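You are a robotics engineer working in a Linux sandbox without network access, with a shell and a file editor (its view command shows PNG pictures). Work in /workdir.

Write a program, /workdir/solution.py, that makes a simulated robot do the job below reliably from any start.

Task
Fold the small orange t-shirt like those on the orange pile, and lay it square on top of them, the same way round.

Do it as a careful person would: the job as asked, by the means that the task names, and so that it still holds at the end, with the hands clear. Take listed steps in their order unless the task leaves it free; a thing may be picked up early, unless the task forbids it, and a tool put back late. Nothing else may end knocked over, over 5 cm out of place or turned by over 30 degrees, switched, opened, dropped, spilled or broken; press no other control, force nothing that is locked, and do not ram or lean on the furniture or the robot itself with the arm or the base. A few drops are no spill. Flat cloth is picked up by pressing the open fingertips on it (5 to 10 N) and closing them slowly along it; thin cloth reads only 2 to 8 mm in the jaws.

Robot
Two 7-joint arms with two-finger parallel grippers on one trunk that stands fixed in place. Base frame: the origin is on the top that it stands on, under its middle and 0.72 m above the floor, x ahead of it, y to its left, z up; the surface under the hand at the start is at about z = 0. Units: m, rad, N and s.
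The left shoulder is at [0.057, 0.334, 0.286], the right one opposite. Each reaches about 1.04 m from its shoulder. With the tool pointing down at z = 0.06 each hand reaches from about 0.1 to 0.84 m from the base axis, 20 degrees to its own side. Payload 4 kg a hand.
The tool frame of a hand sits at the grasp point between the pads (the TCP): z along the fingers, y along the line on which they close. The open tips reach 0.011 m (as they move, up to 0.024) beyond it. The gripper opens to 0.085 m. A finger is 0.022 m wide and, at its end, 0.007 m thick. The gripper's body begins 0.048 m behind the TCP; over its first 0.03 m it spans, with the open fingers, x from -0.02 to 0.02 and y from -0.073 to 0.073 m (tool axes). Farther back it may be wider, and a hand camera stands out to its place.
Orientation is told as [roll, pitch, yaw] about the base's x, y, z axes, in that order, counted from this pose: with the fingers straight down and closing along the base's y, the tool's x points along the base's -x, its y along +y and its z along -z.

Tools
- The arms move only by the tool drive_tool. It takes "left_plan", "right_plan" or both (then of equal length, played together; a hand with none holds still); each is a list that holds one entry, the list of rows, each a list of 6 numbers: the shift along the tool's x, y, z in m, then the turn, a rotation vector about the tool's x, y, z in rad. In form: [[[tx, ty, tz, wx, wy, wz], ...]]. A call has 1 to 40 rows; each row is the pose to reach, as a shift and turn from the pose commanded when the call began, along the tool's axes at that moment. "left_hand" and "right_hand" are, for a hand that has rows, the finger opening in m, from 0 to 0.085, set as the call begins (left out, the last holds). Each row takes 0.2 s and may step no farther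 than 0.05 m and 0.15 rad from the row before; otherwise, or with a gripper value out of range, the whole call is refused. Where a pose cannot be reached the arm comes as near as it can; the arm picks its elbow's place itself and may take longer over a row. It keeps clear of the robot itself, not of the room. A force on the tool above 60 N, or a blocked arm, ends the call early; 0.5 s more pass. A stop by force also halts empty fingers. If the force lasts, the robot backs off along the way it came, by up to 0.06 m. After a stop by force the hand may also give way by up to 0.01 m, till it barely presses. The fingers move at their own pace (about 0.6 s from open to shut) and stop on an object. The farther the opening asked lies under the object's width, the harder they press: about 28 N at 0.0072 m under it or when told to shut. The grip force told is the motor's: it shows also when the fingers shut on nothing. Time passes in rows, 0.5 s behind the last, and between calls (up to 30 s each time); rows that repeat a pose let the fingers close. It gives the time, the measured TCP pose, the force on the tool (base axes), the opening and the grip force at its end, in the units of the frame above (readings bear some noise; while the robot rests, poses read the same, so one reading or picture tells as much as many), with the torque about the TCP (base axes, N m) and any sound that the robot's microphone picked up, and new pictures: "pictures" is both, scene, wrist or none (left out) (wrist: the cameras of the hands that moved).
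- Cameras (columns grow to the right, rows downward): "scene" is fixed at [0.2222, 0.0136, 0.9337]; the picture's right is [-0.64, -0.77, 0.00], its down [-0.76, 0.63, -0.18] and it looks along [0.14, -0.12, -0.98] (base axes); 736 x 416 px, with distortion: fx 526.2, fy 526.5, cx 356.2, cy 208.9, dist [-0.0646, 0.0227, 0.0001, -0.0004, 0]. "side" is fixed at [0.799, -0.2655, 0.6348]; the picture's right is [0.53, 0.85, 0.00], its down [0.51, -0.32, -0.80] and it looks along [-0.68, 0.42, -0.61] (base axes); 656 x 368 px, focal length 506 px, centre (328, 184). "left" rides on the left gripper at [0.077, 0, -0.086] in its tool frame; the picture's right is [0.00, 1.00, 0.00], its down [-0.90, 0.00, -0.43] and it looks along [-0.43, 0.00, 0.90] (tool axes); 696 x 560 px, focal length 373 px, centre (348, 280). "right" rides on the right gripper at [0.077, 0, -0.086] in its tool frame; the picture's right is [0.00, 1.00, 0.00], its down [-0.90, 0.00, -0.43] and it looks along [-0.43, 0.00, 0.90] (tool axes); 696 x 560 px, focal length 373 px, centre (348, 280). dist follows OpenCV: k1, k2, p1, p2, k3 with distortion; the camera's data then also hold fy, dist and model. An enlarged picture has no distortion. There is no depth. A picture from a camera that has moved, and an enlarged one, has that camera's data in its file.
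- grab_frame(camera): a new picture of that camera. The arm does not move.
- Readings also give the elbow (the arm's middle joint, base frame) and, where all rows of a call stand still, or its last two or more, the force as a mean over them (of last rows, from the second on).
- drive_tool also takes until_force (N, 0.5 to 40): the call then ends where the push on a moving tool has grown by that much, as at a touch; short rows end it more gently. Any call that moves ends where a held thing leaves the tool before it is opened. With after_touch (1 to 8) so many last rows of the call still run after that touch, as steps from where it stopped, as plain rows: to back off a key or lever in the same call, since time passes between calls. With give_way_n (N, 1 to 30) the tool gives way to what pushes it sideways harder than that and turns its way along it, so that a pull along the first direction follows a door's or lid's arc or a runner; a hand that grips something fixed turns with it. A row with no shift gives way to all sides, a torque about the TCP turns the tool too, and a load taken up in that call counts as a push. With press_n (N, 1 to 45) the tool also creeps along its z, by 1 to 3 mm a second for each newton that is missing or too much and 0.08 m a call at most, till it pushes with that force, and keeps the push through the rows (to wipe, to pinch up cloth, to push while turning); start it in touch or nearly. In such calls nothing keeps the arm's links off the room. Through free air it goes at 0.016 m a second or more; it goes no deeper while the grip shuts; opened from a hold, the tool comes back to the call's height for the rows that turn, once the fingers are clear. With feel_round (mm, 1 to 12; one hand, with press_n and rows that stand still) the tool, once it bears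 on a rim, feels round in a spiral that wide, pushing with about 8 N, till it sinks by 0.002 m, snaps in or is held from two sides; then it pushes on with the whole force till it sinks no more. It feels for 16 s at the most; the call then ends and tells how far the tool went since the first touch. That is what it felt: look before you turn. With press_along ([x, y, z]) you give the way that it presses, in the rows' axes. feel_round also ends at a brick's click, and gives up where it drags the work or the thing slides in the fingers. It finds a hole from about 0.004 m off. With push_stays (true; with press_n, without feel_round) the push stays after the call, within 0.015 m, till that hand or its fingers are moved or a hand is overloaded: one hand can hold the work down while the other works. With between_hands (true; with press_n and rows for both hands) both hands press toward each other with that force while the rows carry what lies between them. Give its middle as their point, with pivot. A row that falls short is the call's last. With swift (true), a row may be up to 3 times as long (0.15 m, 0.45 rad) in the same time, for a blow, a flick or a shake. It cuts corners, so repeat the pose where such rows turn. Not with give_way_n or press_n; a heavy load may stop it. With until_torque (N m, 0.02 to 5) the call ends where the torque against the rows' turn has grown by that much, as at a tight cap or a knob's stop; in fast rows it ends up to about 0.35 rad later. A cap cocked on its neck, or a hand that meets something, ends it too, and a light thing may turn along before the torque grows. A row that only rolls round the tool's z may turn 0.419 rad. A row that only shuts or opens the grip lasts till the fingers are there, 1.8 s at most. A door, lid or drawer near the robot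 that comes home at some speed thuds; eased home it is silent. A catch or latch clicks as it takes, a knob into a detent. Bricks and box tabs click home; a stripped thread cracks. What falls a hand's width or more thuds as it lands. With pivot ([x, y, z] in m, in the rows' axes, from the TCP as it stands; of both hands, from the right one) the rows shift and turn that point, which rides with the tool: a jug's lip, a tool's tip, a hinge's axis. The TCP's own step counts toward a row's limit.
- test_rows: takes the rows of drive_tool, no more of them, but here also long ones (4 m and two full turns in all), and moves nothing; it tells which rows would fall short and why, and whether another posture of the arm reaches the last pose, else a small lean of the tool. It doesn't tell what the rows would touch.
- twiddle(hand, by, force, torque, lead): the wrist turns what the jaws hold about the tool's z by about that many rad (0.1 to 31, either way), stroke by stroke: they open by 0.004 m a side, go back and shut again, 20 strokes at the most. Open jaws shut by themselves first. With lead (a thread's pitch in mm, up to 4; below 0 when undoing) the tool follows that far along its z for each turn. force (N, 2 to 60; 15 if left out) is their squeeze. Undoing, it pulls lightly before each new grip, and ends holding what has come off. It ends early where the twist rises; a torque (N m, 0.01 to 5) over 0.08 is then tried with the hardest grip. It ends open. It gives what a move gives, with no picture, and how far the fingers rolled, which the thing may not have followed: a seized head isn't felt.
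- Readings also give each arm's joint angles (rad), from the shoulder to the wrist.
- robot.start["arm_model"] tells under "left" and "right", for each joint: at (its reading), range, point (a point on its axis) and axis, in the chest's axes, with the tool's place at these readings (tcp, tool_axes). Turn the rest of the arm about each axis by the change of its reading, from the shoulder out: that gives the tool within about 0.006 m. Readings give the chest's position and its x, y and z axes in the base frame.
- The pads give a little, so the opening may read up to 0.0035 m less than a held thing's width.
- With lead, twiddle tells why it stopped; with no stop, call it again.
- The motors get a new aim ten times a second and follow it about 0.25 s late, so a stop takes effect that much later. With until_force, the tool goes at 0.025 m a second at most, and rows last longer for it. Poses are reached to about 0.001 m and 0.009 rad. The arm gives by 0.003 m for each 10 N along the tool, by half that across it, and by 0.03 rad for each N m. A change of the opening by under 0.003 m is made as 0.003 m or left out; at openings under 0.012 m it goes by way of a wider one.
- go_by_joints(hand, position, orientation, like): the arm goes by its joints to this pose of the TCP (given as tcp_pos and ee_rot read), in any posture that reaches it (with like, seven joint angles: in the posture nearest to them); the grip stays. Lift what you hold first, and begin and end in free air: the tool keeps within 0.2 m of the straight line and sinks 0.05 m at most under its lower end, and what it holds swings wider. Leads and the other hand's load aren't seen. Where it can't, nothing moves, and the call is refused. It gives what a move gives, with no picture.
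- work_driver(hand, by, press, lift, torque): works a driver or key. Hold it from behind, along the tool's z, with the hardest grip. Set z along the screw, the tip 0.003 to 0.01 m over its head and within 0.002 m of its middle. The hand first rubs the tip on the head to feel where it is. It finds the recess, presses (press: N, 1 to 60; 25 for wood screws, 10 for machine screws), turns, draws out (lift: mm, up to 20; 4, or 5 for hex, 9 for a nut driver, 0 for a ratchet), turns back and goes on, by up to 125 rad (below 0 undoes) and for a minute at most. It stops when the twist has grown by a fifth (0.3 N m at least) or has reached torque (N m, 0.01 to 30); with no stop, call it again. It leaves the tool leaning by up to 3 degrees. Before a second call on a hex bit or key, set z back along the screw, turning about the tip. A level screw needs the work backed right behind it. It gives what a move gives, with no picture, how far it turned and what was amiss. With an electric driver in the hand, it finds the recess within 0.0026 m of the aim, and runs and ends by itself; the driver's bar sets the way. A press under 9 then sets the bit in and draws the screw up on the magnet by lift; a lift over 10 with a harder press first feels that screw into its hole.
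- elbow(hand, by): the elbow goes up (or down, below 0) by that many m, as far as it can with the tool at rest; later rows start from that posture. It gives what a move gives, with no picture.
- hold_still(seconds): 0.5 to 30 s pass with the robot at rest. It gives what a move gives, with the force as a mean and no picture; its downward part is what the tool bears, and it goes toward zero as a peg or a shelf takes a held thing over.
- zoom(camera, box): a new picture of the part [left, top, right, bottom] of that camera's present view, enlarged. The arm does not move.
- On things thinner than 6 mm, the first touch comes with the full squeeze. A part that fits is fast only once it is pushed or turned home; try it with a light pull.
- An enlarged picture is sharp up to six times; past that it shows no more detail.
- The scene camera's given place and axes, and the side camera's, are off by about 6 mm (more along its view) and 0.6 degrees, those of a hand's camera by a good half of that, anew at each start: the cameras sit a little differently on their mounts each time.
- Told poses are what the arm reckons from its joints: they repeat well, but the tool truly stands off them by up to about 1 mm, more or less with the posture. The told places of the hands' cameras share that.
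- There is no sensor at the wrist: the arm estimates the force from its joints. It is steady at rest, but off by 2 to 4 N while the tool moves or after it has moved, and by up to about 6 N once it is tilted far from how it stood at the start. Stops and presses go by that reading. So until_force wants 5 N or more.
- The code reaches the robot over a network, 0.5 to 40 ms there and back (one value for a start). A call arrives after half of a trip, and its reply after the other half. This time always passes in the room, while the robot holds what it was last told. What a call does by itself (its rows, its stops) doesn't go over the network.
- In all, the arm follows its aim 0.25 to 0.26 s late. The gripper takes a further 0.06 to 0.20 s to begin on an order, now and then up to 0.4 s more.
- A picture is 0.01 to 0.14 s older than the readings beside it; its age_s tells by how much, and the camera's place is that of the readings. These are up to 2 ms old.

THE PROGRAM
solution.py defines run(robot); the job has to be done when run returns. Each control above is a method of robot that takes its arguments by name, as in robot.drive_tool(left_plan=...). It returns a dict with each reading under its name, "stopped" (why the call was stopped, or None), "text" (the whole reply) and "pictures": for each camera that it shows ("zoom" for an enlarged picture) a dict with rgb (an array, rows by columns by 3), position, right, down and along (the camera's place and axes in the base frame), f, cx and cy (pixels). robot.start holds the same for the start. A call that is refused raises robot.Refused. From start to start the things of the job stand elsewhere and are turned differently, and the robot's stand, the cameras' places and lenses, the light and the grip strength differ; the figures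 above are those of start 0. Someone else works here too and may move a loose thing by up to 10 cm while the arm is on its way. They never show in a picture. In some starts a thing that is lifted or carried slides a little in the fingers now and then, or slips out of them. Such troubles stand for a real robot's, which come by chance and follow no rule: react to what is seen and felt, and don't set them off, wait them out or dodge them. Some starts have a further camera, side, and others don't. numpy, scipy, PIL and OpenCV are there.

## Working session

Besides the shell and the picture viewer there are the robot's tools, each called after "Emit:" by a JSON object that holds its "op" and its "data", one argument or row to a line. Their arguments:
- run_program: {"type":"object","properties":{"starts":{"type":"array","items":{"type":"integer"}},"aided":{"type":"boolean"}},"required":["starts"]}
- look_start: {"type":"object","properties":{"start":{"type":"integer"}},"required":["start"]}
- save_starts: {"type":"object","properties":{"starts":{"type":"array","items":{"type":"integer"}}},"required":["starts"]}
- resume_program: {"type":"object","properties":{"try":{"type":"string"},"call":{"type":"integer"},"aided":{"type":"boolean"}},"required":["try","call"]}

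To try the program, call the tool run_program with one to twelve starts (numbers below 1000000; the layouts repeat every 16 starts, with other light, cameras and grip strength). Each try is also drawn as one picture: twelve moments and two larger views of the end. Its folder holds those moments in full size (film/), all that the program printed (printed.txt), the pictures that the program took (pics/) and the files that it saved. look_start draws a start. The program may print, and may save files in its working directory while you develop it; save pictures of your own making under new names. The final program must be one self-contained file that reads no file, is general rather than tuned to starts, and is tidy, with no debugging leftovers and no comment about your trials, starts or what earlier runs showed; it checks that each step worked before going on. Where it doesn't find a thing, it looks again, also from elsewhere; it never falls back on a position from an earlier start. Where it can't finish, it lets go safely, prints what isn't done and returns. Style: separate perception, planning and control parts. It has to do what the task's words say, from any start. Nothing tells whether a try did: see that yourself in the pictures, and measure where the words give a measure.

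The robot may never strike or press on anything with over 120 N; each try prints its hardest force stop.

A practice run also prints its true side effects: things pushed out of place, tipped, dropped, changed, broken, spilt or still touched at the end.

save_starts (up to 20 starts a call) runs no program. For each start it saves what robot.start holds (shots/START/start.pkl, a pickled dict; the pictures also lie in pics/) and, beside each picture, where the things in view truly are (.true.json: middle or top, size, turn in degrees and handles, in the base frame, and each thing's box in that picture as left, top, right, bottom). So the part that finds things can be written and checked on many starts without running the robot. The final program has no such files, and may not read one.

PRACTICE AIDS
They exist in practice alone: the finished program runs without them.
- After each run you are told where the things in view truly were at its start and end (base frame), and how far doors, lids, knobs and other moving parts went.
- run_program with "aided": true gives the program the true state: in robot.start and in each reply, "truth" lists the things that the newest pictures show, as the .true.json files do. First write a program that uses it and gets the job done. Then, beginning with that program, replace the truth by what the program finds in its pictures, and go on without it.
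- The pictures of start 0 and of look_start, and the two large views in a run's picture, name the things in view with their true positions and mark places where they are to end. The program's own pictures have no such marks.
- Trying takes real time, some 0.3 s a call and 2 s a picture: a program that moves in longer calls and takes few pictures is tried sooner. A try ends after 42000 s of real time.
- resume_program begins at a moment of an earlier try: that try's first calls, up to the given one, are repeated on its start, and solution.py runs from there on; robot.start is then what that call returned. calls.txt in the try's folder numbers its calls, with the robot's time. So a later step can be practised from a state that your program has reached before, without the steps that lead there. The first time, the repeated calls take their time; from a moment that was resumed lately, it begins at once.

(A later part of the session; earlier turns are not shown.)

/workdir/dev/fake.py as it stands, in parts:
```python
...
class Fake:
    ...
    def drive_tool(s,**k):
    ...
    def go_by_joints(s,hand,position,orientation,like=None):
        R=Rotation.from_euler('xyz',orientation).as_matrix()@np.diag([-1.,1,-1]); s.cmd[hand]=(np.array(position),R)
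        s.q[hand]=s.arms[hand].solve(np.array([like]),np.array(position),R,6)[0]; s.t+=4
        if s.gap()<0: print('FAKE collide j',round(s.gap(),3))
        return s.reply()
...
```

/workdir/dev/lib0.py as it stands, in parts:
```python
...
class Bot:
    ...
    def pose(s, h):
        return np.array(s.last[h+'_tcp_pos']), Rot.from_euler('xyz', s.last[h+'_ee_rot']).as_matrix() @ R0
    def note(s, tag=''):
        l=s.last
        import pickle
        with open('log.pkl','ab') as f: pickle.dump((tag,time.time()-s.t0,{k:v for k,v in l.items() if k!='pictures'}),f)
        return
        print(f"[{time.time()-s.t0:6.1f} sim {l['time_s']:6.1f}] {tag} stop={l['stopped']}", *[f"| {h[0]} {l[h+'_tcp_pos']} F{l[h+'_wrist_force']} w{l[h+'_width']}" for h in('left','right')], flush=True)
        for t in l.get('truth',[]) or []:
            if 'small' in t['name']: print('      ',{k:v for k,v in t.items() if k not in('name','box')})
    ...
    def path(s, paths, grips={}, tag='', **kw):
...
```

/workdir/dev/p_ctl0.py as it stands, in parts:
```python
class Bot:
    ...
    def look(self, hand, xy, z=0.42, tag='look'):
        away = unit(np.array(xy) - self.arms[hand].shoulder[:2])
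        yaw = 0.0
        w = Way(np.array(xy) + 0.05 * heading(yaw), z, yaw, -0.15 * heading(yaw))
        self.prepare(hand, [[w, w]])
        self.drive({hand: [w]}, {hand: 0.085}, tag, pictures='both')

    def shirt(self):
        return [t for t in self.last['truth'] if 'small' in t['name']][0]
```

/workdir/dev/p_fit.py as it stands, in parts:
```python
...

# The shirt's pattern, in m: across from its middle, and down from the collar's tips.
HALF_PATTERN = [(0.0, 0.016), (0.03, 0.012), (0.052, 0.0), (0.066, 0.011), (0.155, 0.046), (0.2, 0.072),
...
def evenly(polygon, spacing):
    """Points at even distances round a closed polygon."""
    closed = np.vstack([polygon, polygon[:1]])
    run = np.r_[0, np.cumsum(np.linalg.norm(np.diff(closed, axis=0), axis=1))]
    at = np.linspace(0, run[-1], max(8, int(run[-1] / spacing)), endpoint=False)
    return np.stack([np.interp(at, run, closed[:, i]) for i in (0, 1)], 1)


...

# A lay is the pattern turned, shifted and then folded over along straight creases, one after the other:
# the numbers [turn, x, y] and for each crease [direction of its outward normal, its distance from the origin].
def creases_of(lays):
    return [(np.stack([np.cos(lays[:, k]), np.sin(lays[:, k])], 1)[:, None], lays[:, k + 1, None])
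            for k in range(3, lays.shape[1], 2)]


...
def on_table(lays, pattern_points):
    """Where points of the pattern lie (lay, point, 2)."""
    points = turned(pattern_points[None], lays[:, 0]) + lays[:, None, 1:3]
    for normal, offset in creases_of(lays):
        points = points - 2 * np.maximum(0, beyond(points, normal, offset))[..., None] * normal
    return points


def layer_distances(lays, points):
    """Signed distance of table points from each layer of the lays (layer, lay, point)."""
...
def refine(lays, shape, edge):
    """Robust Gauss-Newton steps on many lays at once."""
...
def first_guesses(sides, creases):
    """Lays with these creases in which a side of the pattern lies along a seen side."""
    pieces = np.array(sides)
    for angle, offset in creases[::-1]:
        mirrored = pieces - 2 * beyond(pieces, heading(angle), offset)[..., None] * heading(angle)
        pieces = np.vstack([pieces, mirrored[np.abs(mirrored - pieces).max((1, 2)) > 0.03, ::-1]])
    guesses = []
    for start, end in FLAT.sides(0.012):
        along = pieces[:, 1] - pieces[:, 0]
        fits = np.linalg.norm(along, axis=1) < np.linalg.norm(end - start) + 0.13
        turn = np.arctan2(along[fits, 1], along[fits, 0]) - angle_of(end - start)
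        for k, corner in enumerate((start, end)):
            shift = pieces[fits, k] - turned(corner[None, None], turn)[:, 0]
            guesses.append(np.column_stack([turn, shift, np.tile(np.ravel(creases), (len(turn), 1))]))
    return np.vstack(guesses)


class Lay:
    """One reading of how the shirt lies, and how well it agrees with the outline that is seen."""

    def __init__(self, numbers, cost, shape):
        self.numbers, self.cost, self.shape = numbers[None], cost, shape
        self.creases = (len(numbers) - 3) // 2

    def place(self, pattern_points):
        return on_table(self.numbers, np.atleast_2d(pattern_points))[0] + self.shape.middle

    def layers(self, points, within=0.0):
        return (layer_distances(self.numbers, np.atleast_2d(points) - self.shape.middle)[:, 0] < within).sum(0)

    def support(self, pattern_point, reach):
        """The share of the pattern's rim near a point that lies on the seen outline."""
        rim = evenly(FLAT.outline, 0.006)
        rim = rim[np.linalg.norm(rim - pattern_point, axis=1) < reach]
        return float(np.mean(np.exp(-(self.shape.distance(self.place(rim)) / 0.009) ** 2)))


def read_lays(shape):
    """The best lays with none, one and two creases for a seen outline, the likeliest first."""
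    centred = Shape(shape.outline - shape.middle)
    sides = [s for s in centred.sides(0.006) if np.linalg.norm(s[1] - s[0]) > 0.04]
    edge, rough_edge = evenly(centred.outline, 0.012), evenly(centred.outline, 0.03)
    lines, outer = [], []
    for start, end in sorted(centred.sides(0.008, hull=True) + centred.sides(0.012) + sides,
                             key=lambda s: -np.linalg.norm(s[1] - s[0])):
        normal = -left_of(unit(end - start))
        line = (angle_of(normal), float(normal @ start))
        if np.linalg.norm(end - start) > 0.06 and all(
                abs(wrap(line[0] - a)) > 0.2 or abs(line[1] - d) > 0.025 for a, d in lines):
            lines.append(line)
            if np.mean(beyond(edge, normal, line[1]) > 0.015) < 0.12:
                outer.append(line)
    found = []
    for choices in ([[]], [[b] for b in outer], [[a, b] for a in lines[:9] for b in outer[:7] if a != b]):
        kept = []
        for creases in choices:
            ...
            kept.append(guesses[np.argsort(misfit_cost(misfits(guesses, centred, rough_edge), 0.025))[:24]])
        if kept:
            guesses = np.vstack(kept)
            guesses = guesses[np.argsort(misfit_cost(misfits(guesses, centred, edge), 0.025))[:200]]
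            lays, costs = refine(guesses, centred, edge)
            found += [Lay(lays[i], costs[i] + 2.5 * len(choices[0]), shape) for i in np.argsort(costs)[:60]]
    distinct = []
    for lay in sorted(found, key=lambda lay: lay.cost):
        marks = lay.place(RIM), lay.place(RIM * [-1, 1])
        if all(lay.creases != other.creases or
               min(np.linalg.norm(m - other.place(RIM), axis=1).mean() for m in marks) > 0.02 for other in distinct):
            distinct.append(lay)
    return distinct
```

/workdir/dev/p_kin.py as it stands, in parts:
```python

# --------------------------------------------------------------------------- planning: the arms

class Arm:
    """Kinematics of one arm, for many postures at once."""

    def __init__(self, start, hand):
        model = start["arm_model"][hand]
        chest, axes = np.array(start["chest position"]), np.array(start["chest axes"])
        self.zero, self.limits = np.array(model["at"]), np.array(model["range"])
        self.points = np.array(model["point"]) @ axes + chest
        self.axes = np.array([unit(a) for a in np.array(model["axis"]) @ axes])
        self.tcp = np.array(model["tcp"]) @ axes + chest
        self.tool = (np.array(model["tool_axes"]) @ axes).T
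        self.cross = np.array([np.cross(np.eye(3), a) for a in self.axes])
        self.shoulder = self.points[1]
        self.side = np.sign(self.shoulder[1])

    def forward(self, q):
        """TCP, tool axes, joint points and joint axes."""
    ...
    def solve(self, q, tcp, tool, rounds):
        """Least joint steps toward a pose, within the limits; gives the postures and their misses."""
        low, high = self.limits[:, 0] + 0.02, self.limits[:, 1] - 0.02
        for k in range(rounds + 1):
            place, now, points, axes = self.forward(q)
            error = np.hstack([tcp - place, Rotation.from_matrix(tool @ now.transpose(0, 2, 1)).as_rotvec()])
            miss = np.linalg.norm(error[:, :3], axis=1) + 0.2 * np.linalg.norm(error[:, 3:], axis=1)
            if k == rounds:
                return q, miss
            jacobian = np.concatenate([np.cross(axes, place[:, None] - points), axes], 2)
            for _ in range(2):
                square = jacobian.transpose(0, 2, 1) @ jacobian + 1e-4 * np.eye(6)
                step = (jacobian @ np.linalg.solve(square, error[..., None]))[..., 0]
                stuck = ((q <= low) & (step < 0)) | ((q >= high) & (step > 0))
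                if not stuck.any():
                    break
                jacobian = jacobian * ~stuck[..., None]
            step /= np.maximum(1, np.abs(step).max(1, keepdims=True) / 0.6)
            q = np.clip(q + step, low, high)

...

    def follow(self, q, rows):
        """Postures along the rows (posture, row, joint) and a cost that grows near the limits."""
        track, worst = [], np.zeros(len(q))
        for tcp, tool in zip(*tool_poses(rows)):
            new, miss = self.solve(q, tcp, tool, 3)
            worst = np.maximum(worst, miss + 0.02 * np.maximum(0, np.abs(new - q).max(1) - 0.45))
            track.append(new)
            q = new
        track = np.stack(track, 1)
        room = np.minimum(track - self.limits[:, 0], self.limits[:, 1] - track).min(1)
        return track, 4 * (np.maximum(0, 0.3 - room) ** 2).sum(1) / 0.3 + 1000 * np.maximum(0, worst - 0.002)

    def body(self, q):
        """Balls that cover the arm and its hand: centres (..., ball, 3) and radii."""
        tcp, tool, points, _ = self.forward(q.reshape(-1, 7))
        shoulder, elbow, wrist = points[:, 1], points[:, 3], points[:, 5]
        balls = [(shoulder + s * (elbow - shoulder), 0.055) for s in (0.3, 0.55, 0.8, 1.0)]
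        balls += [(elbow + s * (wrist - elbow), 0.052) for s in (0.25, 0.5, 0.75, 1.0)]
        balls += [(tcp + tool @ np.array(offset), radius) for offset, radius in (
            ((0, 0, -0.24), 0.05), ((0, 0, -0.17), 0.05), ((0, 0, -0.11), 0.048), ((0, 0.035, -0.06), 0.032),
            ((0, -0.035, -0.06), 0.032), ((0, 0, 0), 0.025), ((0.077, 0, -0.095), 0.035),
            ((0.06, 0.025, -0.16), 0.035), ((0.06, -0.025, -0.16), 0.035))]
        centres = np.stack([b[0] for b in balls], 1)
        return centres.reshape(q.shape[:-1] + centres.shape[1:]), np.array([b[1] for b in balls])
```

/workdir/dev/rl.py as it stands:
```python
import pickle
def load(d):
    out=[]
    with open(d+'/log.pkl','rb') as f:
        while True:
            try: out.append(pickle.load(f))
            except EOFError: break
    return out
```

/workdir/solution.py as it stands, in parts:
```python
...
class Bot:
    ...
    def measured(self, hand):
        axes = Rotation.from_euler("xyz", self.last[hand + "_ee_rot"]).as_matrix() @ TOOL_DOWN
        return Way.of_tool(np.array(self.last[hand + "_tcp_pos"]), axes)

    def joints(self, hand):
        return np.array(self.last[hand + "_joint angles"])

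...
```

View /workdir/m.png

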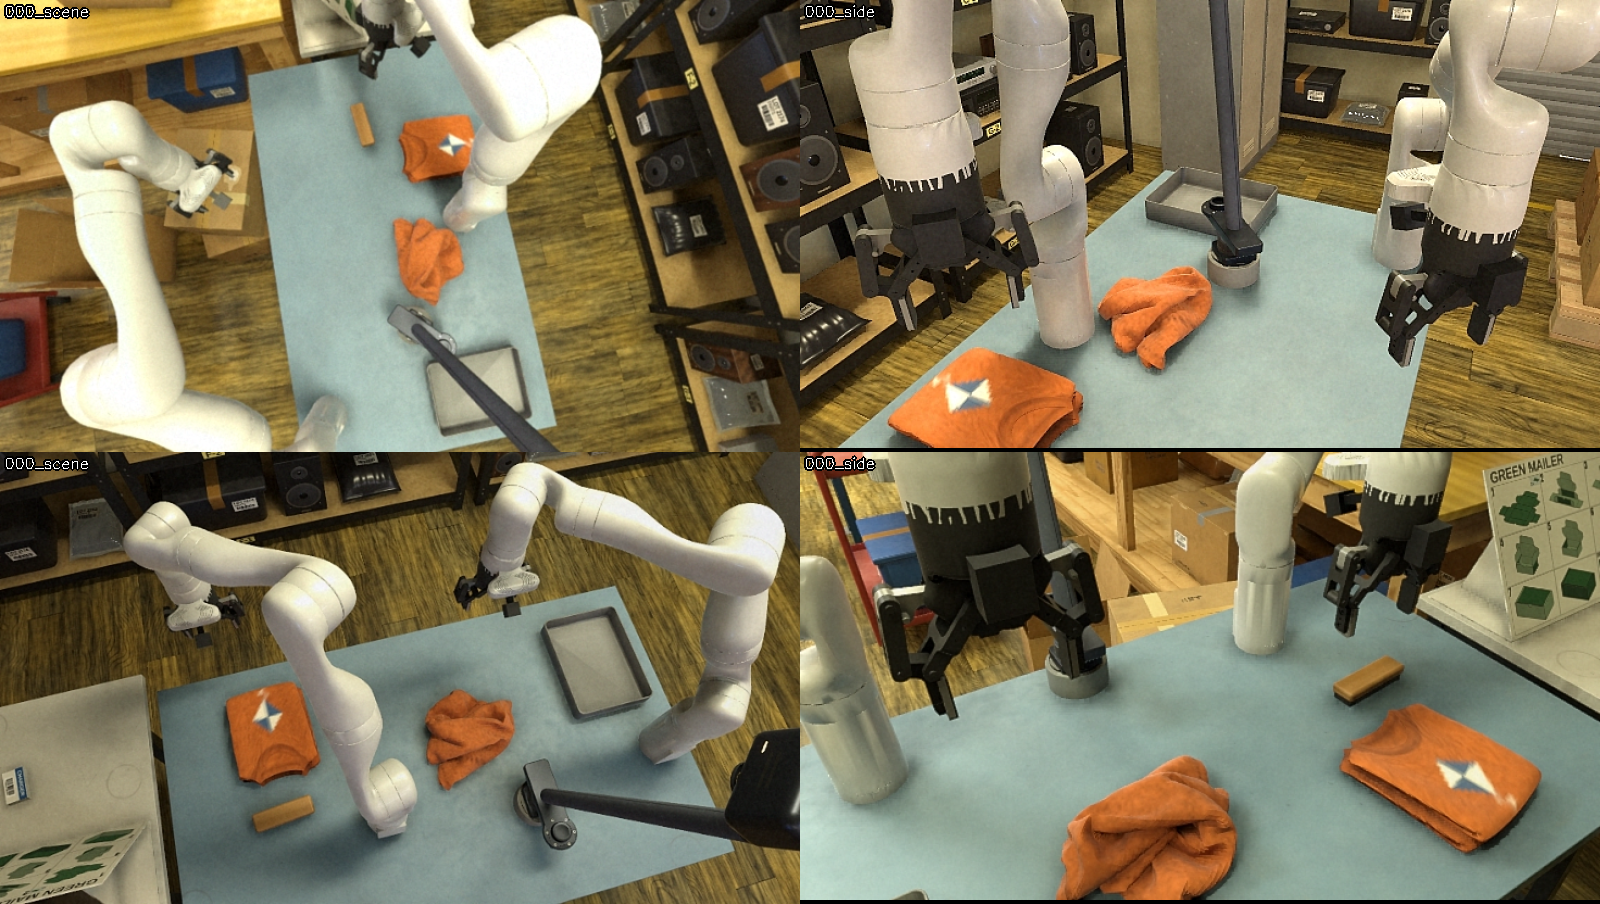

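```bash
cd /workdir/dev && cat > s1_geo.py <<'E'
"""Folds the loose t-shirt like those on the pile and lays it on top of them.

The shirt is lifted and laid out until it lies flat on its face. Its sides are then folded in, its hem is
brought up to its shoulders, and the packet is turned over onto the pile. Every step begins with a fresh
look, and the look decides which step comes next.
"""
import itertools

import cv2
import numpy as np
from scipy import ndimage
from scipy.spatial.transform import Rotation

HANDS = ("left", "right")
OTHER = {"left": "right", "right": "left"}
TOOL_DOWN = np.diag([-1.0, 1.0, -1.0])
TIP = 0.024          # how far the shut fingertips reach beyond the TCP
MIRROR = np.array([-1.0, 1.0])


class Setback(Exception):
    """A step did not go as planned; the job goes on from a fresh look."""


# =========================================================================== geometry

def norm(v):
    return np.linalg.norm(v, axis=-1)


def unit(v):
    return np.asarray(v, float) / max(np.linalg.norm(v), 1e-9)


def heading(angle):
    return np.stack([np.cos(angle), np.sin(angle)], -1)


def angle_of(v):
    return np.arctan2(v[..., 1], v[..., 0])


def left_of(v):
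    return np.array([-v[1], v[0]])


def wrap(angle):
    return (angle + np.pi) % (2 * np.pi) - np.pi


def excess(value, limit):
    return np.maximum(0, value - limit)


def at_height(xy, z):
    xy = np.asarray(xy)[..., :2]
    return np.concatenate([xy, np.full(xy.shape[:-1] + (1,), z)], -1)


def evenly(polygon, spacing):
    """Points at even distances round a closed polygon."""
    closed = np.vstack([polygon, polygon[:1]])
    run = np.r_[0, np.cumsum(norm(np.diff(closed, axis=0)))]
    at = np.linspace(0, run[-1], max(8, int(run[-1] / spacing)), endpoint=False)
    return np.stack([np.interp(at, run, closed[:, i]) for i in (0, 1)], 1)


def disc(radius, spacing):
    """Points of a grid that fill a disc round the origin."""
    steps = np.arange(-int(radius / spacing), int(radius / spacing) + 1) * spacing
    points = np.array(list(itertools.product(steps, steps)))
    return points[norm(points) <= radius]


def sample(field, cells):
    """Values of a grid at places given in (row, column)."""
    flat = cells.astype(np.float32).reshape(-1, 2)
    grid = np.resize(flat, ((len(flat) + 1023) // 1024, 1024, 2))
    values = cv2.remap(field, grid[..., 1], grid[..., 0], cv2.INTER_LINEAR, borderMode=cv2.BORDER_REPLICATE)
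    return values.ravel()[:len(flat)].reshape(cells.shape[:-1])


def behind_balls(origin, rays, centres, radii):
    """Which unit rays from the origin meet one of the balls."""
    away = norm(centres - origin)
    apart = away > radii + 0.015
    limits = np.sqrt(away[apart] ** 2 - radii[apart] ** 2)
    return (rays @ (centres[apart] - origin).T > limits).any(-1)


class Frame:
    """A place and a turn on the table. On a shirt, x runs across it and y from its collar toward its hem."""

    def __init__(self, origin, angle):
        self.origin, self.angle = np.asarray(origin, float), float(angle)
        self.axes = heading(np.array([angle, angle + np.pi / 2]))

    def place(self, points):
        return np.asarray(points) @ self.axes + self.origin

    def local(self, points):
        return (np.asarray(points) - self.origin) @ self.axes.T


class Way:
    """A pose of the fingertips. At yaw 0 the fingers close along y and the camera stands out to -x;
    `lean` is the level direction toward which the fingers point, with the angle as its length.
    `step` is the longest row on the way to this pose."""

    def __init__(self, xy, z, yaw, lean=(0.0, 0.0), step=0.045):
        self.tip, self.yaw = np.array([xy[0], xy[1], z], float), float(yaw)
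        self.lean, self.step = np.asarray(lean, float), step

    @classmethod
    def of_tool(cls, tcp, axes):
        fingers = axes[:, 2]
        lean = unit(fingers[:2]) * np.arccos(np.clip(-fingers[2], -1, 1))
        upright = Rotation.from_rotvec([lean[1], -lean[0], 0]).as_matrix().T @ axes
        tip = tcp + TIP * fingers
        return cls(tip, tip[2], angle_of(-upright[:2, 0]), lean)

    def but(self, xy=None, z=None, yaw=None, lean=None, step=None):
        return Way(self.tip if xy is None else xy, self.tip[2] if z is None else z,
                   self.yaw if yaw is None else yaw, self.lean if lean is None else lean, step or self.step)

    def toward(self, other, share):
        tip = self.tip + share * (other.tip - self.tip)
        return Way(tip, tip[2], self.yaw + share * (other.yaw - self.yaw),
                   self.lean + share * (other.lean - self.lean))

    def rows_to(self, other):
        lean, spin = norm(other.lean - self.lean), abs(other.yaw - self.yaw)
        shift = norm(other.tip - self.tip) + TIP * lean
        turn = np.hypot(spin, lean) + 0.3 * min(lean, spin)
        return max(1, int(np.ceil(max(shift / other.step, turn / 0.14))))


def tool_poses(ways):
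    """TCP positions and tool axes of a list of poses."""
    lean = np.array([[w.lean[1], -w.lean[0], 0.0] for w in ways])
    spin = np.array([[0.0, 0.0, w.yaw] for w in ways])
    axes = (Rotation.from_rotvec(lean) * Rotation.from_rotvec(spin)).as_matrix() @ TOOL_DOWN
    return np.array([w.tip for w in ways]) - TIP * axes[:, :, 2], axes


def in_rows(routes):
    """Cuts routes of equal length, each beginning with its starting pose, into rows played together."""
    rows = {hand: [] for hand in routes}
    for k in range(1, len(next(iter(routes.values())))):
        count = max(route[k - 1].rows_to(route[k]) for route in routes.values())
        for hand, route in routes.items():
            rows[hand] += [route[k - 1].toward(route[k], (i + 1) / count) for i in range(count)]
    return rows


def fingertip_drop(opening):
    """How much less far the fingertips reach at this opening than when shut."""
    swing = (opening / 2 - 0.0053) / 0.057
    return 0.057 * (1 - np.sqrt(1 - swing ** 2))


class Shape:
    """A region of the plane given by its outline, with its signed distance (below 0 inside)."""
    CELL = 0.002

    def __init__(self, outline):
        outline = np.asarray(outline, float)
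        area = cv2.contourArea(outline.astype(np.float32), oriented=True)
        self.outline, self.area = (outline, area) if area > 0 else (outline[::-1], -area)
        self.corner = outline.min(0) - 0.1
        mask = np.zeros(((outline.max(0) + 0.1 - self.corner) / self.CELL).astype(int), np.uint8)
        cv2.fillPoly(mask, [np.round((outline - self.corner)[:, ::-1] / self.CELL * 16).astype(np.int32)], 1, shift=4)
        self.middle = self.corner + np.argwhere(mask).mean(0) * self.CELL
        field = ndimage.distance_transform_edt(1 - mask) - ndimage.distance_transform_edt(mask)
        self.field = (ndimage.gaussian_filter(field - 0.5 * np.sign(field) + 0.5, 0.7) * self.CELL).astype(np.float32)

    def distance(self, points):
        return sample(self.field, (np.asarray(points) - self.corner) / self.CELL)

    def sides(self, tolerance, hull=False):
        """The outline as straight pieces (start, end), counter-clockwise."""
        points = self.outline.astype(np.float32)
        points = cv2.approxPolyDP(cv2.convexHull(points) if hull else points, tolerance, True)[:, 0].astype(float)
        return list(zip(points, np.roll(points, -1, 0)))

    def tips(self):
        """The corners that stand out: (point, outward direction, sharpness from 0.5 to 1)."""
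        edge, ring = evenly(self.outline, 0.004), heading(np.linspace(0, 2 * np.pi, 48, endpoint=False))
        outside = np.mean([np.clip(0.5 + self.distance(edge[:, None] + r * ring) / 0.008, 0, 1)
                           for r in (0.02, 0.035, 0.05)], 0)
        sharpness = outside.mean(1)
        peaks = (sharpness == ndimage.maximum_filter1d(sharpness, 21, mode="wrap")) & (sharpness > 0.52)
        return [(edge[i], unit(outside[i] @ ring), sharpness[i]) for i in np.flatnonzero(peaks)]
E
cat > s2_see.py <<'E'


# =========================================================================== perception: pictures

UNSEEN, THING, TABLE, CLOTH, WHITE = range(5)
CELL, MAP_CORNER, MAP_SIZE = 0.002, np.array([-0.4, -0.9]), (650, 900)
MAP = (MAP_CORNER + CELL * np.moveaxis(np.indices(MAP_SIZE), 0, -1)).astype(np.float32)


def distance_to(mask):
    """How many cells each cell lies from the mask."""
    return cv2.distanceTransform((~mask).astype(np.uint8), cv2.DIST_L2, 5)


def map_mask(polygon):
    mask = np.zeros(MAP_SIZE, np.uint8)
    cv2.fillPoly(mask, [np.round((polygon - MAP_CORNER)[:, ::-1] / CELL).astype(np.int32)], 1)
    return mask > 0


def label_pixels(rgb, hidden):
    """Sorts pixels by colour. The table's colour is taken from what surrounds the orange cloth."""
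    colour = cv2.GaussianBlur(rgb.astype(np.float32), (0, 0), 0.8) + 4
    red, yellow = np.moveaxis(np.log(colour[..., :2] / colour[..., 1:]), -1, 0)
    orange = ndimage.binary_opening((red > 0.4) & (yellow > 0.3) & ~hidden)
    parts, count = ndimage.label(orange)
    index = np.arange(count + 1)
    cloth = ((ndimage.sum(orange, parts, index) > 300) & (ndimage.mean(red, parts, index) > 0.48))[parts]
    labels = np.where(hidden, UNSEEN, THING).astype(np.uint8)
    away, warmth = distance_to(cloth), cv2.GaussianBlur(red + yellow, (0, 0), 1.5)
    around = (away > 6) & (away < 30) & (warmth < 0.45) & ~hidden
    if around.sum() < 200:
        return np.where(cloth, CLOTH, UNSEEN).astype(np.uint8)
    table = np.median(colour[around], 0)
    labels[(warmth < np.median(warmth[around]) + 0.1) & (colour[..., 1] > 0.35 * table[1]) & ~hidden] = TABLE
    labels[(colour[..., 0] > 1.45 * table[0]) & (colour[..., 2] > 1.1 * table[2]) & ~hidden] = WHITE
    labels[cloth] = CLOTH
    return labels


class View:
    """One picture with its pixels labelled; what the robot itself hides counts as unseen."""

    def __init__(self, picture, centres, radii):
        self.picture, self.position = picture, np.array(picture["position"], float)
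        self.axes = np.array([picture[name] for name in ("right", "down", "along")], float)
        rows, columns = picture["rgb"].shape[:2]
        v, u = np.mgrid[1.5:rows:4, 1.5:columns:4]
        rays = at_height(np.stack([u - picture["cx"], v - picture["cy"]], -1), picture["f"]) @ self.axes
        hidden = behind_balls(self.position, rays / norm(rays)[..., None], centres, radii)
        self.labels = label_pixels(picture["rgb"], np.kron(hidden, np.ones((4, 4)))[:rows, :columns] > 0)

    def labels_at(self, points, z):
        """The labels of a grid of points on the level at this height."""
        picture = self.picture
        seen = (at_height(points, z) - self.position) @ self.axes.T
        depth = np.maximum(seen[..., 2], 1e-3)
        x, y = np.clip(seen[..., 0] / depth, -1.2, 1.2), np.clip(seen[..., 1] / depth, -1.2, 1.2)
        if picture.get("dist") is not None:
            k1, k2, p1, p2, k3 = (list(picture["dist"]) + [0.0] * 5)[:5]
            r = x * x + y * y
            radial = 1 + r * (k1 + r * (k2 + r * k3))
            x, y = (x * radial + 2 * p1 * x * y + p2 * (r + 2 * x * x),
                    y * radial + p1 * (r + 2 * y * y) + 2 * p2 * x * y)
        u = np.where(seen[..., 2] > 0.02, picture["cx"] + picture["f"] * x, -9)
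        v = picture["cy"] + picture.get("fy", picture["f"]) * y
        return cv2.remap(self.labels, u.astype(np.float32), v.astype(np.float32), cv2.INTER_NEAREST)

    def onto_level(self, points, z):
        """Where points are seen to lie on the level at this height."""
        rays = points - self.position
        return (self.position + rays * (z - self.position[2]) / rays[..., 2:])[..., :2]


def from_above(views, z=0.004, pile=None):
    """A map of labels from some views, the first ones counting first. The pile's cloth is left out."""
    labels = np.zeros(MAP_SIZE, np.uint8)
    for view in views:
        seen = view.labels_at(MAP, z)
        if pile is not None:
            rim = pile.box.rim(0.012)
            shadow = np.vstack([rim, view.onto_level(at_height(rim, pile.top), z)]).astype(np.float32)
            seen[map_mask(cv2.convexHull(shadow)[:, 0]) & (seen >= CLOTH)] = THING
        labels = np.where(labels == UNSEEN, seen, labels)
    return labels


class Patch:
    """A piece of orange cloth on a map: its shape, where it runs out of sight and where its print shows."""

    def __init__(self, cells, labels):
        self.shape = Shape(MAP_CORNER + CELL * cells)
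        self.cut = MAP_CORNER + CELL * cells[distance_to(labels == UNSEEN)[tuple(cells.T)] < 3]
        self.whole = len(self.cut) < 4
        inside = map_mask(self.shape.outline)
        marks, count = ndimage.label(inside & (labels != CLOTH) & (labels != UNSEEN))
        white = ndimage.sum(labels == WHITE, marks, np.arange(1, count + 1)) * CELL ** 2
        shows = count > 0 and white.max() > 1e-4
        self.print_at = MAP[marks == 1 + np.argmax(white)].mean(0).astype(float) if shows else None


def patches_on(labels):
    """The pieces of cloth on a map, the largest first."""
    cloth = labels == CLOTH
    near_print = distance_to((labels == WHITE) & (distance_to(cloth) < 3)) < 18
    closed = distance_to(distance_to(cloth) > 18) > 18
    mask = ndimage.binary_opening(cloth | (closed & near_print), iterations=2)
    outlines = cv2.findContours(mask.astype(np.uint8), cv2.RETR_EXTERNAL, cv2.CHAIN_APPROX_NONE)[0]
    outlines = sorted(outlines, key=cv2.contourArea, reverse=True)[:4]
    return [Patch(o[:, 0, ::-1], labels) for o in outlines if cv2.contourArea(o) * CELL ** 2 > 0.004]


class TableTop:
    """Where the table is known to be free, but for the shirt itself."""

    def __init__(self):
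        self.free, self.field = np.zeros(MAP_SIZE, bool), None

    def update(self, labels, shirt=None):
        free = labels == TABLE
        if shirt is not None:
            free |= distance_to(map_mask(shirt.shape.outline)) < 6
        self.free = np.where(labels == UNSEEN, self.free, free)
        smooth = cv2.medianBlur(self.free.astype(np.uint8), 9) > 0
        self.field = (distance_to(~smooth) - distance_to(smooth)) * np.float32(CELL)

    def room(self, points):
        """How far points are from anything else and from the table's edge; below 0 where it is not free."""
        return sample(self.field, (np.asarray(points) - MAP_CORNER) / CELL)


# =========================================================================== perception: folded shirts

class Box:
    """The rectangle that a folded shirt fills. Its frame lies at the middle of the collar end."""
    COLLAR = 0.012       # how far the collar's tips stand out of that end

    def __init__(self, shape, angle):
        edge = evenly(shape.outline, 0.003)
        directions = angle_of(np.roll(edge, -6, 0) - np.roll(edge, 6, 0))
        for window in (0.35, 0.2, 0.12, 0.12):
            off = wrap(4 * (directions - angle)) / 4
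            angle += np.average(off, weights=np.exp(-(off / window) ** 2) + 1e-9)
        frame, steps = Frame(shape.middle, angle), np.arange(-0.32, 0.32, 0.001)
        inside = shape.distance(frame.place(np.stack(np.meshgrid(steps, steps, indexing="ij"), -1))) < 0
        (left, right), (top, bottom) = self.usual_ends(inside.T, steps), self.usual_ends(inside, steps)
        self.frame = Frame(frame.place([(left + right) / 2, top - self.COLLAR]), angle)
        self.width, self.length = right - left, bottom - top + self.COLLAR
        self.middle = self.frame.place([0, self.length / 2])
        self.filled = float(np.mean(shape.distance(evenly(self.rim(-0.018), 0.005)) < 0))
        outside = self.beyond(edge)
        self.stray, self.sticks_out = edge[np.argmax(outside)], float(outside.max())

    @staticmethod
    def usual_ends(lines, steps):
        lines = lines[lines.sum(1) > 0.6 * np.percentile(lines.sum(1)[lines.any(1)], 70)]
        return np.median(steps[lines.argmax(1)]), np.median(steps[::-1][lines[:, ::-1].argmax(1)])

    def rim(self, margin=0.0):
        x = self.width / 2 + margin
        top = -margin + (self.COLLAR if margin < 0 else 0)
        return self.frame.place([[-x, top], [x, top], [x, self.length + margin], [-x, self.length + margin]])

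    def beyond(self, points):
        """How far points lie outside."""
        half = np.array([self.width, self.length]) / 2
        return (np.abs(self.frame.local(points) - [0, half[1]]) - half).max(-1)


def folded_box(patch):
    """The box of a folded shirt whose print shows, or None if the patch is no such thing."""
    if patch.print_at is None:
        return None
    corners = cv2.boxPoints(cv2.minAreaRect(patch.shape.outline.astype(np.float32))).astype(float)
    along = max(corners[1] - corners[0], corners[2] - corners[1], key=norm)
    along *= np.sign(along @ (patch.print_at - patch.shape.middle)) or 1
    box = Box(patch.shape, angle_of(along) - np.pi / 2)
    return box if box.filled > 0.85 and box.sticks_out < 0.04 and box.length < 0.32 else None


class Pile:
    """The pile of folded shirts, measured from two views taken side by side."""

    def __init__(self, views, near):
        prints = [self.patch(view, 0.0, near).print_at for view in views]
        if any(point is None for point in prints):
            raise Setback("the print on the pile does not show")
        slopes = [(view.position[:2] - point) / view.position[2] for view, point in zip(views, prints)]
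        apart = slopes[0] - slopes[1]
        self.top = float(np.clip((prints[1] - prints[0]) @ apart / (apart @ apart), 0.01, 0.2))
        self.print_at = prints[0] + self.top * slopes[0]
        self.seen = self.patch(views[0], self.top - 0.01, near)
        self.box = folded_box(self.seen)

    @staticmethod
    def patch(view, z, near):
        found = [p for p in patches_on(from_above([view], z)) if norm(p.shape.middle - near) < 0.2]
        if not found:
            raise Setback("the pile is not where it was")
        return min(found, key=lambda p: norm(p.shape.middle - near) + (p.print_at is None))


# =========================================================================== perception: the loose shirt

# The shirt's pattern, in m: across from its middle, and down from the collar's tips.
HALF_PATTERN = [(0.0, 0.016), (0.03, 0.012), (0.052, 0.0), (0.066, 0.011), (0.155, 0.046), (0.2, 0.072),
                (0.252, 0.114), (0.202, 0.19), (0.164, 0.175), (0.16, 0.425)]
PATTERN = np.array(HALF_PATTERN + [(-x, y) for x, y in HALF_PATTERN[:0:-1]])
LENGTH, HALF_WIDTH = 0.425, 0.16
PRINT_AT = np.array([0.0, 0.145])
FLAT = Shape(PATTERN)
RIM, FINE_RIM = evenly(FLAT.outline, 0.025), evenly(FLAT.outline, 0.006)

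E
python3 - <<'E'
s=open('/workdir/dev/p_fit.py').read()
a=s.index('# A lay is the pattern'); b=s.index('class Lay:'); c=s.index('def read_lays')
mid=s[a:b].replace('np.linalg.norm(along, axis=1)','norm(along)').replace('np.linalg.norm(','norm(').replace('np.arctan2(along[fits, 1], along[fits, 0])','angle_of(along[fits])').replace("np.stack([np.cos(lays[:, k]), np.sin(lays[:, k])], 1)[:, None], lays[:, k + 1, None])\n            for","heading(lays[:, k])[:, None], lays[:, k + 1, None]) for")
lay='''class Lay:
    """One reading of how the shirt lies, and how well it agrees with the outline that is seen."""

    def __init__(self, numbers, cost, shape):
        self.numbers, self.cost, self.shape = numbers[None], cost, shape
        self.creases = (len(numbers) - 3) // 2
        self.frame = Frame(numbers[1:3] + shape.middle, numbers[0])

    def place(self, pattern_points):
        return on_table(self.numbers, np.atleast_2d(pattern_points))[0] + self.shape.middle

    def layers(self, point):
        return int((layer_distances(self.numbers, point[None] - self.shape.middle) < 0).sum())

    def turned_over(self, pattern_point):
        """Whether the creases have turned this point of the pattern over."""
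        origin, x, y = self.place(pattern_point + np.array([[0, 0], [1e-5, 0], [0, 1e-5]]))
        return left_of(x - origin) @ (y - origin) < 0

    def match(self, pattern_point, reach=0.05, leeway=0.02):
        """Where a point of the pattern lies when the rim near it is fitted by itself, and how well that fits."""
        rim, shifts = self.place(FINE_RIM[norm(FINE_RIM - pattern_point) < reach]), disc(leeway, 0.002)
        fits = np.exp(-(self.shape.distance(rim + shifts[:, None]) / 0.007) ** 2).mean(1) - 5 * norm(shifts)
        return self.place(pattern_point)[0] + shifts[np.argmax(fits)], float(max(0, fits.max()))


def lay_near(shape, frame, crease_sides=(), crease=0.0):
    """The lay that a shirt has taken which was to lie in this frame, with these sides folded in."""
    centred, origin = Shape(shape.outline - shape.middle), frame.origin - shape.middle
    numbers = [frame.angle, *origin]
    for side in crease_sides:
        normal = side * frame.axes[0]
        numbers += [angle_of(normal), normal @ origin + crease]
    lays, costs = refine(np.array([numbers]), centred, evenly(centred.outline, 0.012))
    return Lay(lays[0], costs[0], shape)


'''
end=s[c:].replace('np.linalg.norm(m - other.place(RIM), axis=1)','norm(m - other.place(RIM))').replace('np.linalg.norm(','norm(').replace('RIM * [-1, 1]','RIM * MIRROR')
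open('/workdir/dev/s2_see.py','a').write('\n'+mid+lay+end)
E
python3 - <<'E'
s=open('/workdir/dev/p_kin.py').read()
s=s.replace('# --------------------------------------------------------------------------- planning: the arms','# =========================================================================== planning: the arms')
s=s.replace("np.linalg.norm(error[:, :3], axis=1) + 0.2 * np.linalg.norm(error[:, 3:], axis=1)","norm(error[:, :3]) + 0.2 * norm(error[:, 3:])")
a=s.index('    def follow(')
s=s[:a]+'''    def follow(self, q, rows):
        """Postures along the rows (posture, row, joint) and a cost that grows near the limits."""
        track, worst = [], np.zeros(len(q))
        for tcp, tool in zip(*tool_poses(rows)):
            new, miss = self.solve(q, tcp, tool, 2)
            worst = np.maximum(worst, miss + 0.02 * excess(np.abs(new - q).max(1), 0.45))
            track.append(new)
            q = new
        track = np.stack(track, 1)
        room = np.minimum(track - self.limits[:, 0], self.limits[:, 1] - track).min(1)
        return track, 13 * (excess(0.3, room) ** 2).sum(1) + 1000 * excess(worst, 0.002)

    def lean_at(self, tip):
        """The least lean, along the line from the shoulder, that lets the arm reach a point in comfort."""
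        upper, fore = norm(self.points[3] - self.shoulder), norm(self.points[5] - self.points[3])
        hand, out = norm(self.tcp - self.points[5]) + TIP, tip[:2] - self.shoulder[:2]
        leans = np.arange(-0.7, 1.1, 0.02)
        x, z = norm(out) - hand * np.sin(leans), tip[2] + hand * np.cos(leans) - self.shoulder[2]
        reach = np.hypot(x, z)
        at_wrist = np.arccos(np.clip((fore ** 2 + reach ** 2 - upper ** 2) / (2 * fore * reach), -1, 1))
        bend = np.arctan2(z, x) - at_wrist - (leans - np.pi / 2)
        strain = excess(reach, 0.69) + excess(0.28, reach) + 0.3 * excess(bend, 1.75) + excess(0.05, x)
        return unit(out) * leans[np.argmin(30 * strain + np.abs(leans))]

    def body(self, q):
        """Balls that cover the arm and its hand: centres (..., ball, 3) and radii."""
        tcp, tool, points, _ = self.forward(q.reshape(-1, 7))
        shoulder, elbow, wrist = points[:, 1], points[:, 3], points[:, 5]
        balls = [(shoulder + s * (elbow - shoulder), 0.055) for s in (0.3, 0.55, 0.8, 1.0)]
        balls += [(elbow + s * (wrist - elbow), 0.052) for s in (0.25, 0.5, 0.75, 1.0)]
        balls += [(tcp + tool @ np.array(offset), radius) for offset, radius in HAND_BALLS]
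        centres = np.stack([b[0] for b in balls], 1)
        return centres.reshape(q.shape[:-1] + centres.shape[1:]), np.array([b[1] for b in balls])
'''
s=s.replace('class Arm:','''HAND_BALLS = (((0, 0, -0.24), 0.05), ((0, 0, -0.17), 0.05), ((0, 0, -0.11), 0.048), ((0, 0.035, -0.06), 0.032),
              ((0, -0.035, -0.06), 0.032), ((0, 0, 0), 0.022), ((0.077, 0, -0.095), 0.035),
              ((0.06, 0.025, -0.16), 0.035), ((0.06, -0.025, -0.16), 0.035))
POST_BALLS = [((0, 0, 0.02), 0.055), ((0.035, 0, 0.075), 0.045), ((-0.03, 0, 0.075), 0.05)] + [
    ((-0.25 * z, 0, z), 0.028) for z in np.arange(0.12, 0.9, 0.05)]


class Arm:''')
open('/workdir/dev/s3_arm.py','w').write(s)
E
grep -n "def creases_of" -A3 s2_see.py
```

```text
218:def creases_of(lays):
219-    return [(heading(lays[:, k])[:, None], lays[:, k + 1, None]) for k in range(3, lays.shape[1], 2)]
220-
221-
```

```bash
cd /workdir/dev && cat >> s3_arm.py <<'E'


HOVER = 0.15         # the height from which a hand comes down on cloth
OPEN, BITE = 0.085, 0.032
GAZE = unit([-0.19, 0.0, 0.98])      # the middle of what a hand's camera sees past the fingers, in tool axes
EYE, EYE_AXES = np.array([0.077, 0.0, -0.086]), np.array([[0.0, 1.0, 0.0], [-0.9, 0.0, -0.43], [-0.43, 0.0, 0.9]])


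def least_gap(centres, radii, other_centres, other_radii):
    """The least gap between two sets of balls at each moment."""
    return (norm(centres[..., :, None, :] - other_centres[..., None, :, :])
            - radii[:, None] - other_radii).min((-1, -2))


def crowding(gap):
    return (excess(0.025, gap) / 0.012) ** 2


class Plan:
    """Routes for the hands from the pinch to the release, and the postures in which to hover before them."""

    def __init__(self, cost, routes, postures):
        self.cost, self.routes, self.postures = cost, routes, postures
        self.end = np.mean([route[-1].tip[:2] for route in routes.values()], 0)


class Planner:
    """Finds postures and leans with which the arms can follow routes and keep clear of the robot."""
    FEASIBLE = 8.0

    def __init__(self, start):
        self.arms = {hand: Arm(start, hand) for hand in HANDS}
        fixed = POST_BALLS + [(at_height(arm.shoulder, z), 0.055) for arm in self.arms.values()
                              for z in (0.03, 0.09, 0.15, 0.21, 0.27)]
        self.fixed = np.array([ball[0] for ball in fixed], float), np.array([ball[1] for ball in fixed])

    def balls(self, joints, openings):
        """Balls that cover all of the robot that can get into a picture."""
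        parts = [self.fixed]
        for hand, arm in self.arms.items():
            centres, radii = arm.body(joints[hand])
            tcp, tool = arm.forward(joints[hand][None])[:2]
            fingers = np.array([(0, side * (openings[hand] / 2 + out), z, radius) for side in (-1, 1) for out, z, radius
                                in ((0.004, 0.008, 0.016), (0.006, -0.006, 0.017), (0.008, -0.022, 0.02))])
            solid = radii > 0.025
            parts += [(centres[solid], radii[solid]), (tcp[0] + fingers[:, :3] @ tool[0].T, fingers[:, 3])]
        return np.vstack([part[0] for part in parts]), np.concatenate([part[1] for part in parts])

    def strain(self, hand, points):
        """A rough cost of pinching cloth at these points."""
        away = norm(points - self.arms[hand].shoulder[:2])
        return ((excess(0.26, away) / 0.05) ** 2 + (excess(away, 0.68) / 0.07) ** 2
                + (excess(0.13, norm(points)) / 0.04) ** 2 + (excess(0.0, points[..., 0]) / 0.05) ** 2)

    def pair_strain(self, left, right):
        crossed = excess(right[..., 1] - left[..., 1], 0) / (0.3 * norm(left - right))
        return self.strain("left", left) + self.strain("right", right) + crossed ** 2

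    def posture_cost(self, hand, track):
        """Cost of the arm's nearness to the robot's fixed parts and to the table, and its balls."""
        centres, radii = self.arms[hand].body(track)
        gap = least_gap(centres[..., 2:, :], radii[2:], *self.fixed).min(1)
        low = excess(0.45, centres[..., 3, 2].min(1)) + excess(0.18, centres[..., 7, 2].min(1))
        return crowding(gap) + 10 * low, centres, radii

    def options(self, hand, rows, now):
        """The best few ways to follow rows, with the hand either way round: (cost, flip, posture, balls)."""
        arm, found = self.arms[hand], []
        for flip in (0.0, np.pi):
            flipped = [way.but(yaw=way.yaw + flip) for way in rows]
            postures = arm.postures(flipped[0])
            if len(postures):
                track, cost = arm.follow(postures, flipped)
                extra, centres, radii = self.posture_cost(hand, track[:, ::2])
                cost += extra + 0.05 * np.abs(postures - now).max(1)
                found += [(cost[i], flip, postures[i], (centres[i], radii)) for i in np.argsort(cost)[:3]]
        return [option for option in found if option[0] < self.FEASIBLE]

    def leaning(self, hand, route):
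        """The route with the leans that it needs. The pinch leans only so that both fingers stay level."""
        route = [way.but(lean=self.arms[hand].lean_at(way.tip)) for way in route]
        lean, across = route[0].lean, heading(route[0].yaw)
        share = unit(lean) @ across
        tilt = np.clip(norm(lean) * share / (share ** 2 + 0.05), -0.6, 0.6)
        return [route[0].but(z=route[0].tip[2] + 0.009 * abs(np.sin(tilt)), lean=tilt * across)] + route[1:]

    def plan(self, routes, joints):
        routes = {hand: self.leaning(hand, route) for hand, route in routes.items()}
        whole = {hand: [route[0].but(z=HOVER)] * 2 + route + [route[-1].but(z=route[-1].tip[2] + HOVER)]
                 for hand, route in routes.items()}
        rows, choices = in_rows(whole), []
        for hand in HANDS:
            if hand in rows:
                choices.append(self.options(hand, rows[hand], joints[hand]))
            else:
                posture = self.parked(hand, joints)[1]
                choices.append([(0.0, 0.0, posture, self.arms[hand].body(posture))])
            if not choices[-1]:
                return None
        cost, pair = min(((a[0] + b[0] + crowding(least_gap(*a[3], *b[3]).min()), (a, b))
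                          for a, b in itertools.product(*choices)), key=lambda choice: choice[0])
        chosen = dict(zip(HANDS, pair))
        cost += sum(2 * norm(route[0].lean) for route in routes.values())
        routes = {hand: [way.but(yaw=way.yaw + chosen[hand][1]) for way in route] for hand, route in routes.items()}
        return Plan(cost, routes, {hand: chosen[hand][2] for hand in HANDS}) if cost < self.FEASIBLE else None

    def best(self, candidates, joints):
        """The best plan among candidates (cost, routes), or None."""
        best = None
        for tried, (cost, routes) in enumerate(sorted(candidates, key=lambda candidate: candidate[0])[:60]):
            if best and (cost + 0.4 > best.cost or tried > 14):
                break
            plan = self.plan(routes, joints)
            if plan:
                plan.cost += cost
                best = plan if best is None or plan.cost < best.cost else best
        return best

    def nearest(self, hand, way, now):
        """The best posture for one pose: (cost, posture)."""
        arm = self.arms[hand]
        postures = arm.postures(way)
        if not len(postures):
            return np.inf, now
        cost = (arm.follow(postures, [way])[1] + self.posture_cost(hand, postures[:, None])[0]
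                + 0.1 * np.abs(postures - now).max(1) + 0.02 * np.abs(postures - now).sum(1))
        return cost.min(), postures[np.argmin(cost)]

    def parked(self, hand, joints):
        """A pose out of the other hand's way, and its posture."""
        arm = self.arms[hand]
        spot = arm.shoulder[:2] + [0.29, 0.12 * arm.side]
        tcp, tool = arm.forward(joints[hand][None])[:2]
        now = Way.of_tool(tcp[0], tool[0])
        if norm(now.tip - at_height(spot, 0.28)) < 0.03:
            return now, joints[hand]
        ways = [Way(spot, 0.28, now.yaw + turn) for turn in (0.0, -1.2, 1.2)]
        costs, postures = zip(*[self.nearest(hand, way, joints[hand]) for way in ways])
        return ways[np.argmin(costs)], postures[np.argmin(costs)]

    def viewpoint(self, wanted, height, joints, not_from=()):
        """The hand that can best look at these points of the table, and goals (pose, posture) for both hands."""
        spot, found = (wanted.min(0) + wanted.max(0)) / 2, []
        rest = {hand: self.parked(hand, joints) for hand in HANDS}
        for hand, yaw in itertools.product(HANDS, np.arange(8) * np.pi / 4):
            way = Way(spot, height, yaw)
            for _ in range(8):
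                way = way.but(lean=self.arms[hand].lean_at(way.tip))
                (tcp,), (tool,) = tool_poses([way])
                eye, gaze = tcp + tool @ EYE, tool @ GAZE
                miss = spot - (eye - gaze * eye[2] / min(gaze[2], -0.3))[:2]
                way = way.but(xy=way.tip[:2] + 0.5 * miss)
            cost, posture = self.nearest(hand, way, joints[hand])
            goals = {**rest, hand: (way, posture)}
            postures = {name: goal[1] for name, goal in goals.items()}
            rays = at_height(wanted, 0.0) - eye
            x, y, z = EYE_AXES @ tool.T @ rays.T
            lost = (np.abs(x) > 0.88 * z) | (y < -0.72 * z) | (y > 0.7 * z) | behind_balls(
                eye, rays / norm(rays)[:, None], *self.balls(postures, dict.fromkeys(HANDS, OPEN)))
            gap = least_gap(*self.arms["left"].body(postures["left"]), *self.arms["right"].body(postures["right"]))
            cost += 15 * lost.mean() + 4 * (norm(eye[:2] - spot) / eye[2]) ** 2 + crowding(gap)
            found.append((cost + sum(20 * excess(0.15, norm(eye - used)) for used in not_from), hand, goals))
        return min(found, key=lambda choice: choice[0])[1:]

    def passes(self, hand, start, goal, other):
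        """Whether an arm going by its joints stays clear of the other arm."""
        track = start + np.linspace(0, 1, 16)[2:, None] * (goal - start)
        return least_gap(*self.arms[hand].body(track), *self.arms[OTHER[hand]].body(other)).min() > 0.005
E
cat > s4_plan.py <<'E'


# =========================================================================== planning: laying the shirt out

HEM, SLEEVE = np.array([0.146, 0.417]), np.array([0.24, 0.114])
SHOULDERS = np.array([[0.145, 0.051], [0.115, 0.039], [0.085, 0.027]])
# Pairs of points by which the shirt may be held: their worth, and whether it can come to lie flat from them.
PAIRS = [(HEM, HEM * MIRROR, 1.0, True), (SLEEVE, SLEEVE * MIRROR, 0.55, False)]
PAIRS += [(point, point * MIRROR, worth, True) for point, worth in zip(SHOULDERS, (1.0, 0.9, 0.7))]
PAIRS += [(HEM * side, top * side * across, worth, False) for side in (np.ones(2), MIRROR)
          for top, across, worth in ((SLEEVE, MIRROR, 0.45), (SLEEVE, 1, 0.45), (SHOULDERS[1], MIRROR, 0.4),
                                     (SHOULDERS[1], 1, 0.5))]
BODY = np.vstack([RIM, [p for p in disc(0.35, 0.04) + [0, LENGTH / 2] if FLAT.distance(p) < -0.015]])
# The way down on which hanging cloth stays taut: the way still to go and the height, as shares of its length,
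# and the share of the drag still to come.
DESCENT = ((1.0, 1.04, 1.0), (0.83, 0.94, 0.8), (0.65, 0.81, 0.6), (0.42, 0.63, 0.4), (0.13, 0.31, 0.2),
           (0.02, 0.09, 0.08), (0.0, 0.0, 0.0))
LET_GO = 0.012       # the fingertips' height over the cloth's bed when they open
DRAG = 0.05


class Hold:
    """Where to pinch the shirt, and the room that it takes when laid from there. `ends` and `cover` are given in
    the frame of the lay, whose y runs from the hands to the cloth's tail. `pattern` is that frame on the pattern,
    if the shirt can come to lie flat; `tip` is the direction of the corner that a single hand takes."""

    def __init__(self, spots, span, cover, cost=0.0, pattern=None, tip=None):
        self.spots, self.cover, self.cost, self.pattern, self.tip = np.array(spots), cover, cost, pattern, tip
        self.ends = np.array([[-span / 2, 0], [span / 2, 0]])[:len(spots)]
        self.drop = cover[:, 1].max()

    @classmethod
    def by_pattern(cls, spots, points, cost, final):
        if left_of(points[1] - points[0]) @ (FLAT.middle - points[0]) < 0:
            spots, points = spots[::-1], points[::-1]
        frame = Frame(points.mean(0), angle_of(points[1] - points[0]))
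        cover = frame.local(BODY)
        cover[:, 1] = np.abs(cover[:, 1])
        span = max(norm(spots[1] - spots[0]), 0.96 * norm(points[1] - points[0]))
        return cls(spots, span, cover, cost, frame if final else None)

    @classmethod
    def unknown(cls, spots, width, drop, tip=None):
        cover = np.array(list(itertools.product(np.linspace(-0.5, 0.5, 9) * width, np.linspace(0, drop, 11))))
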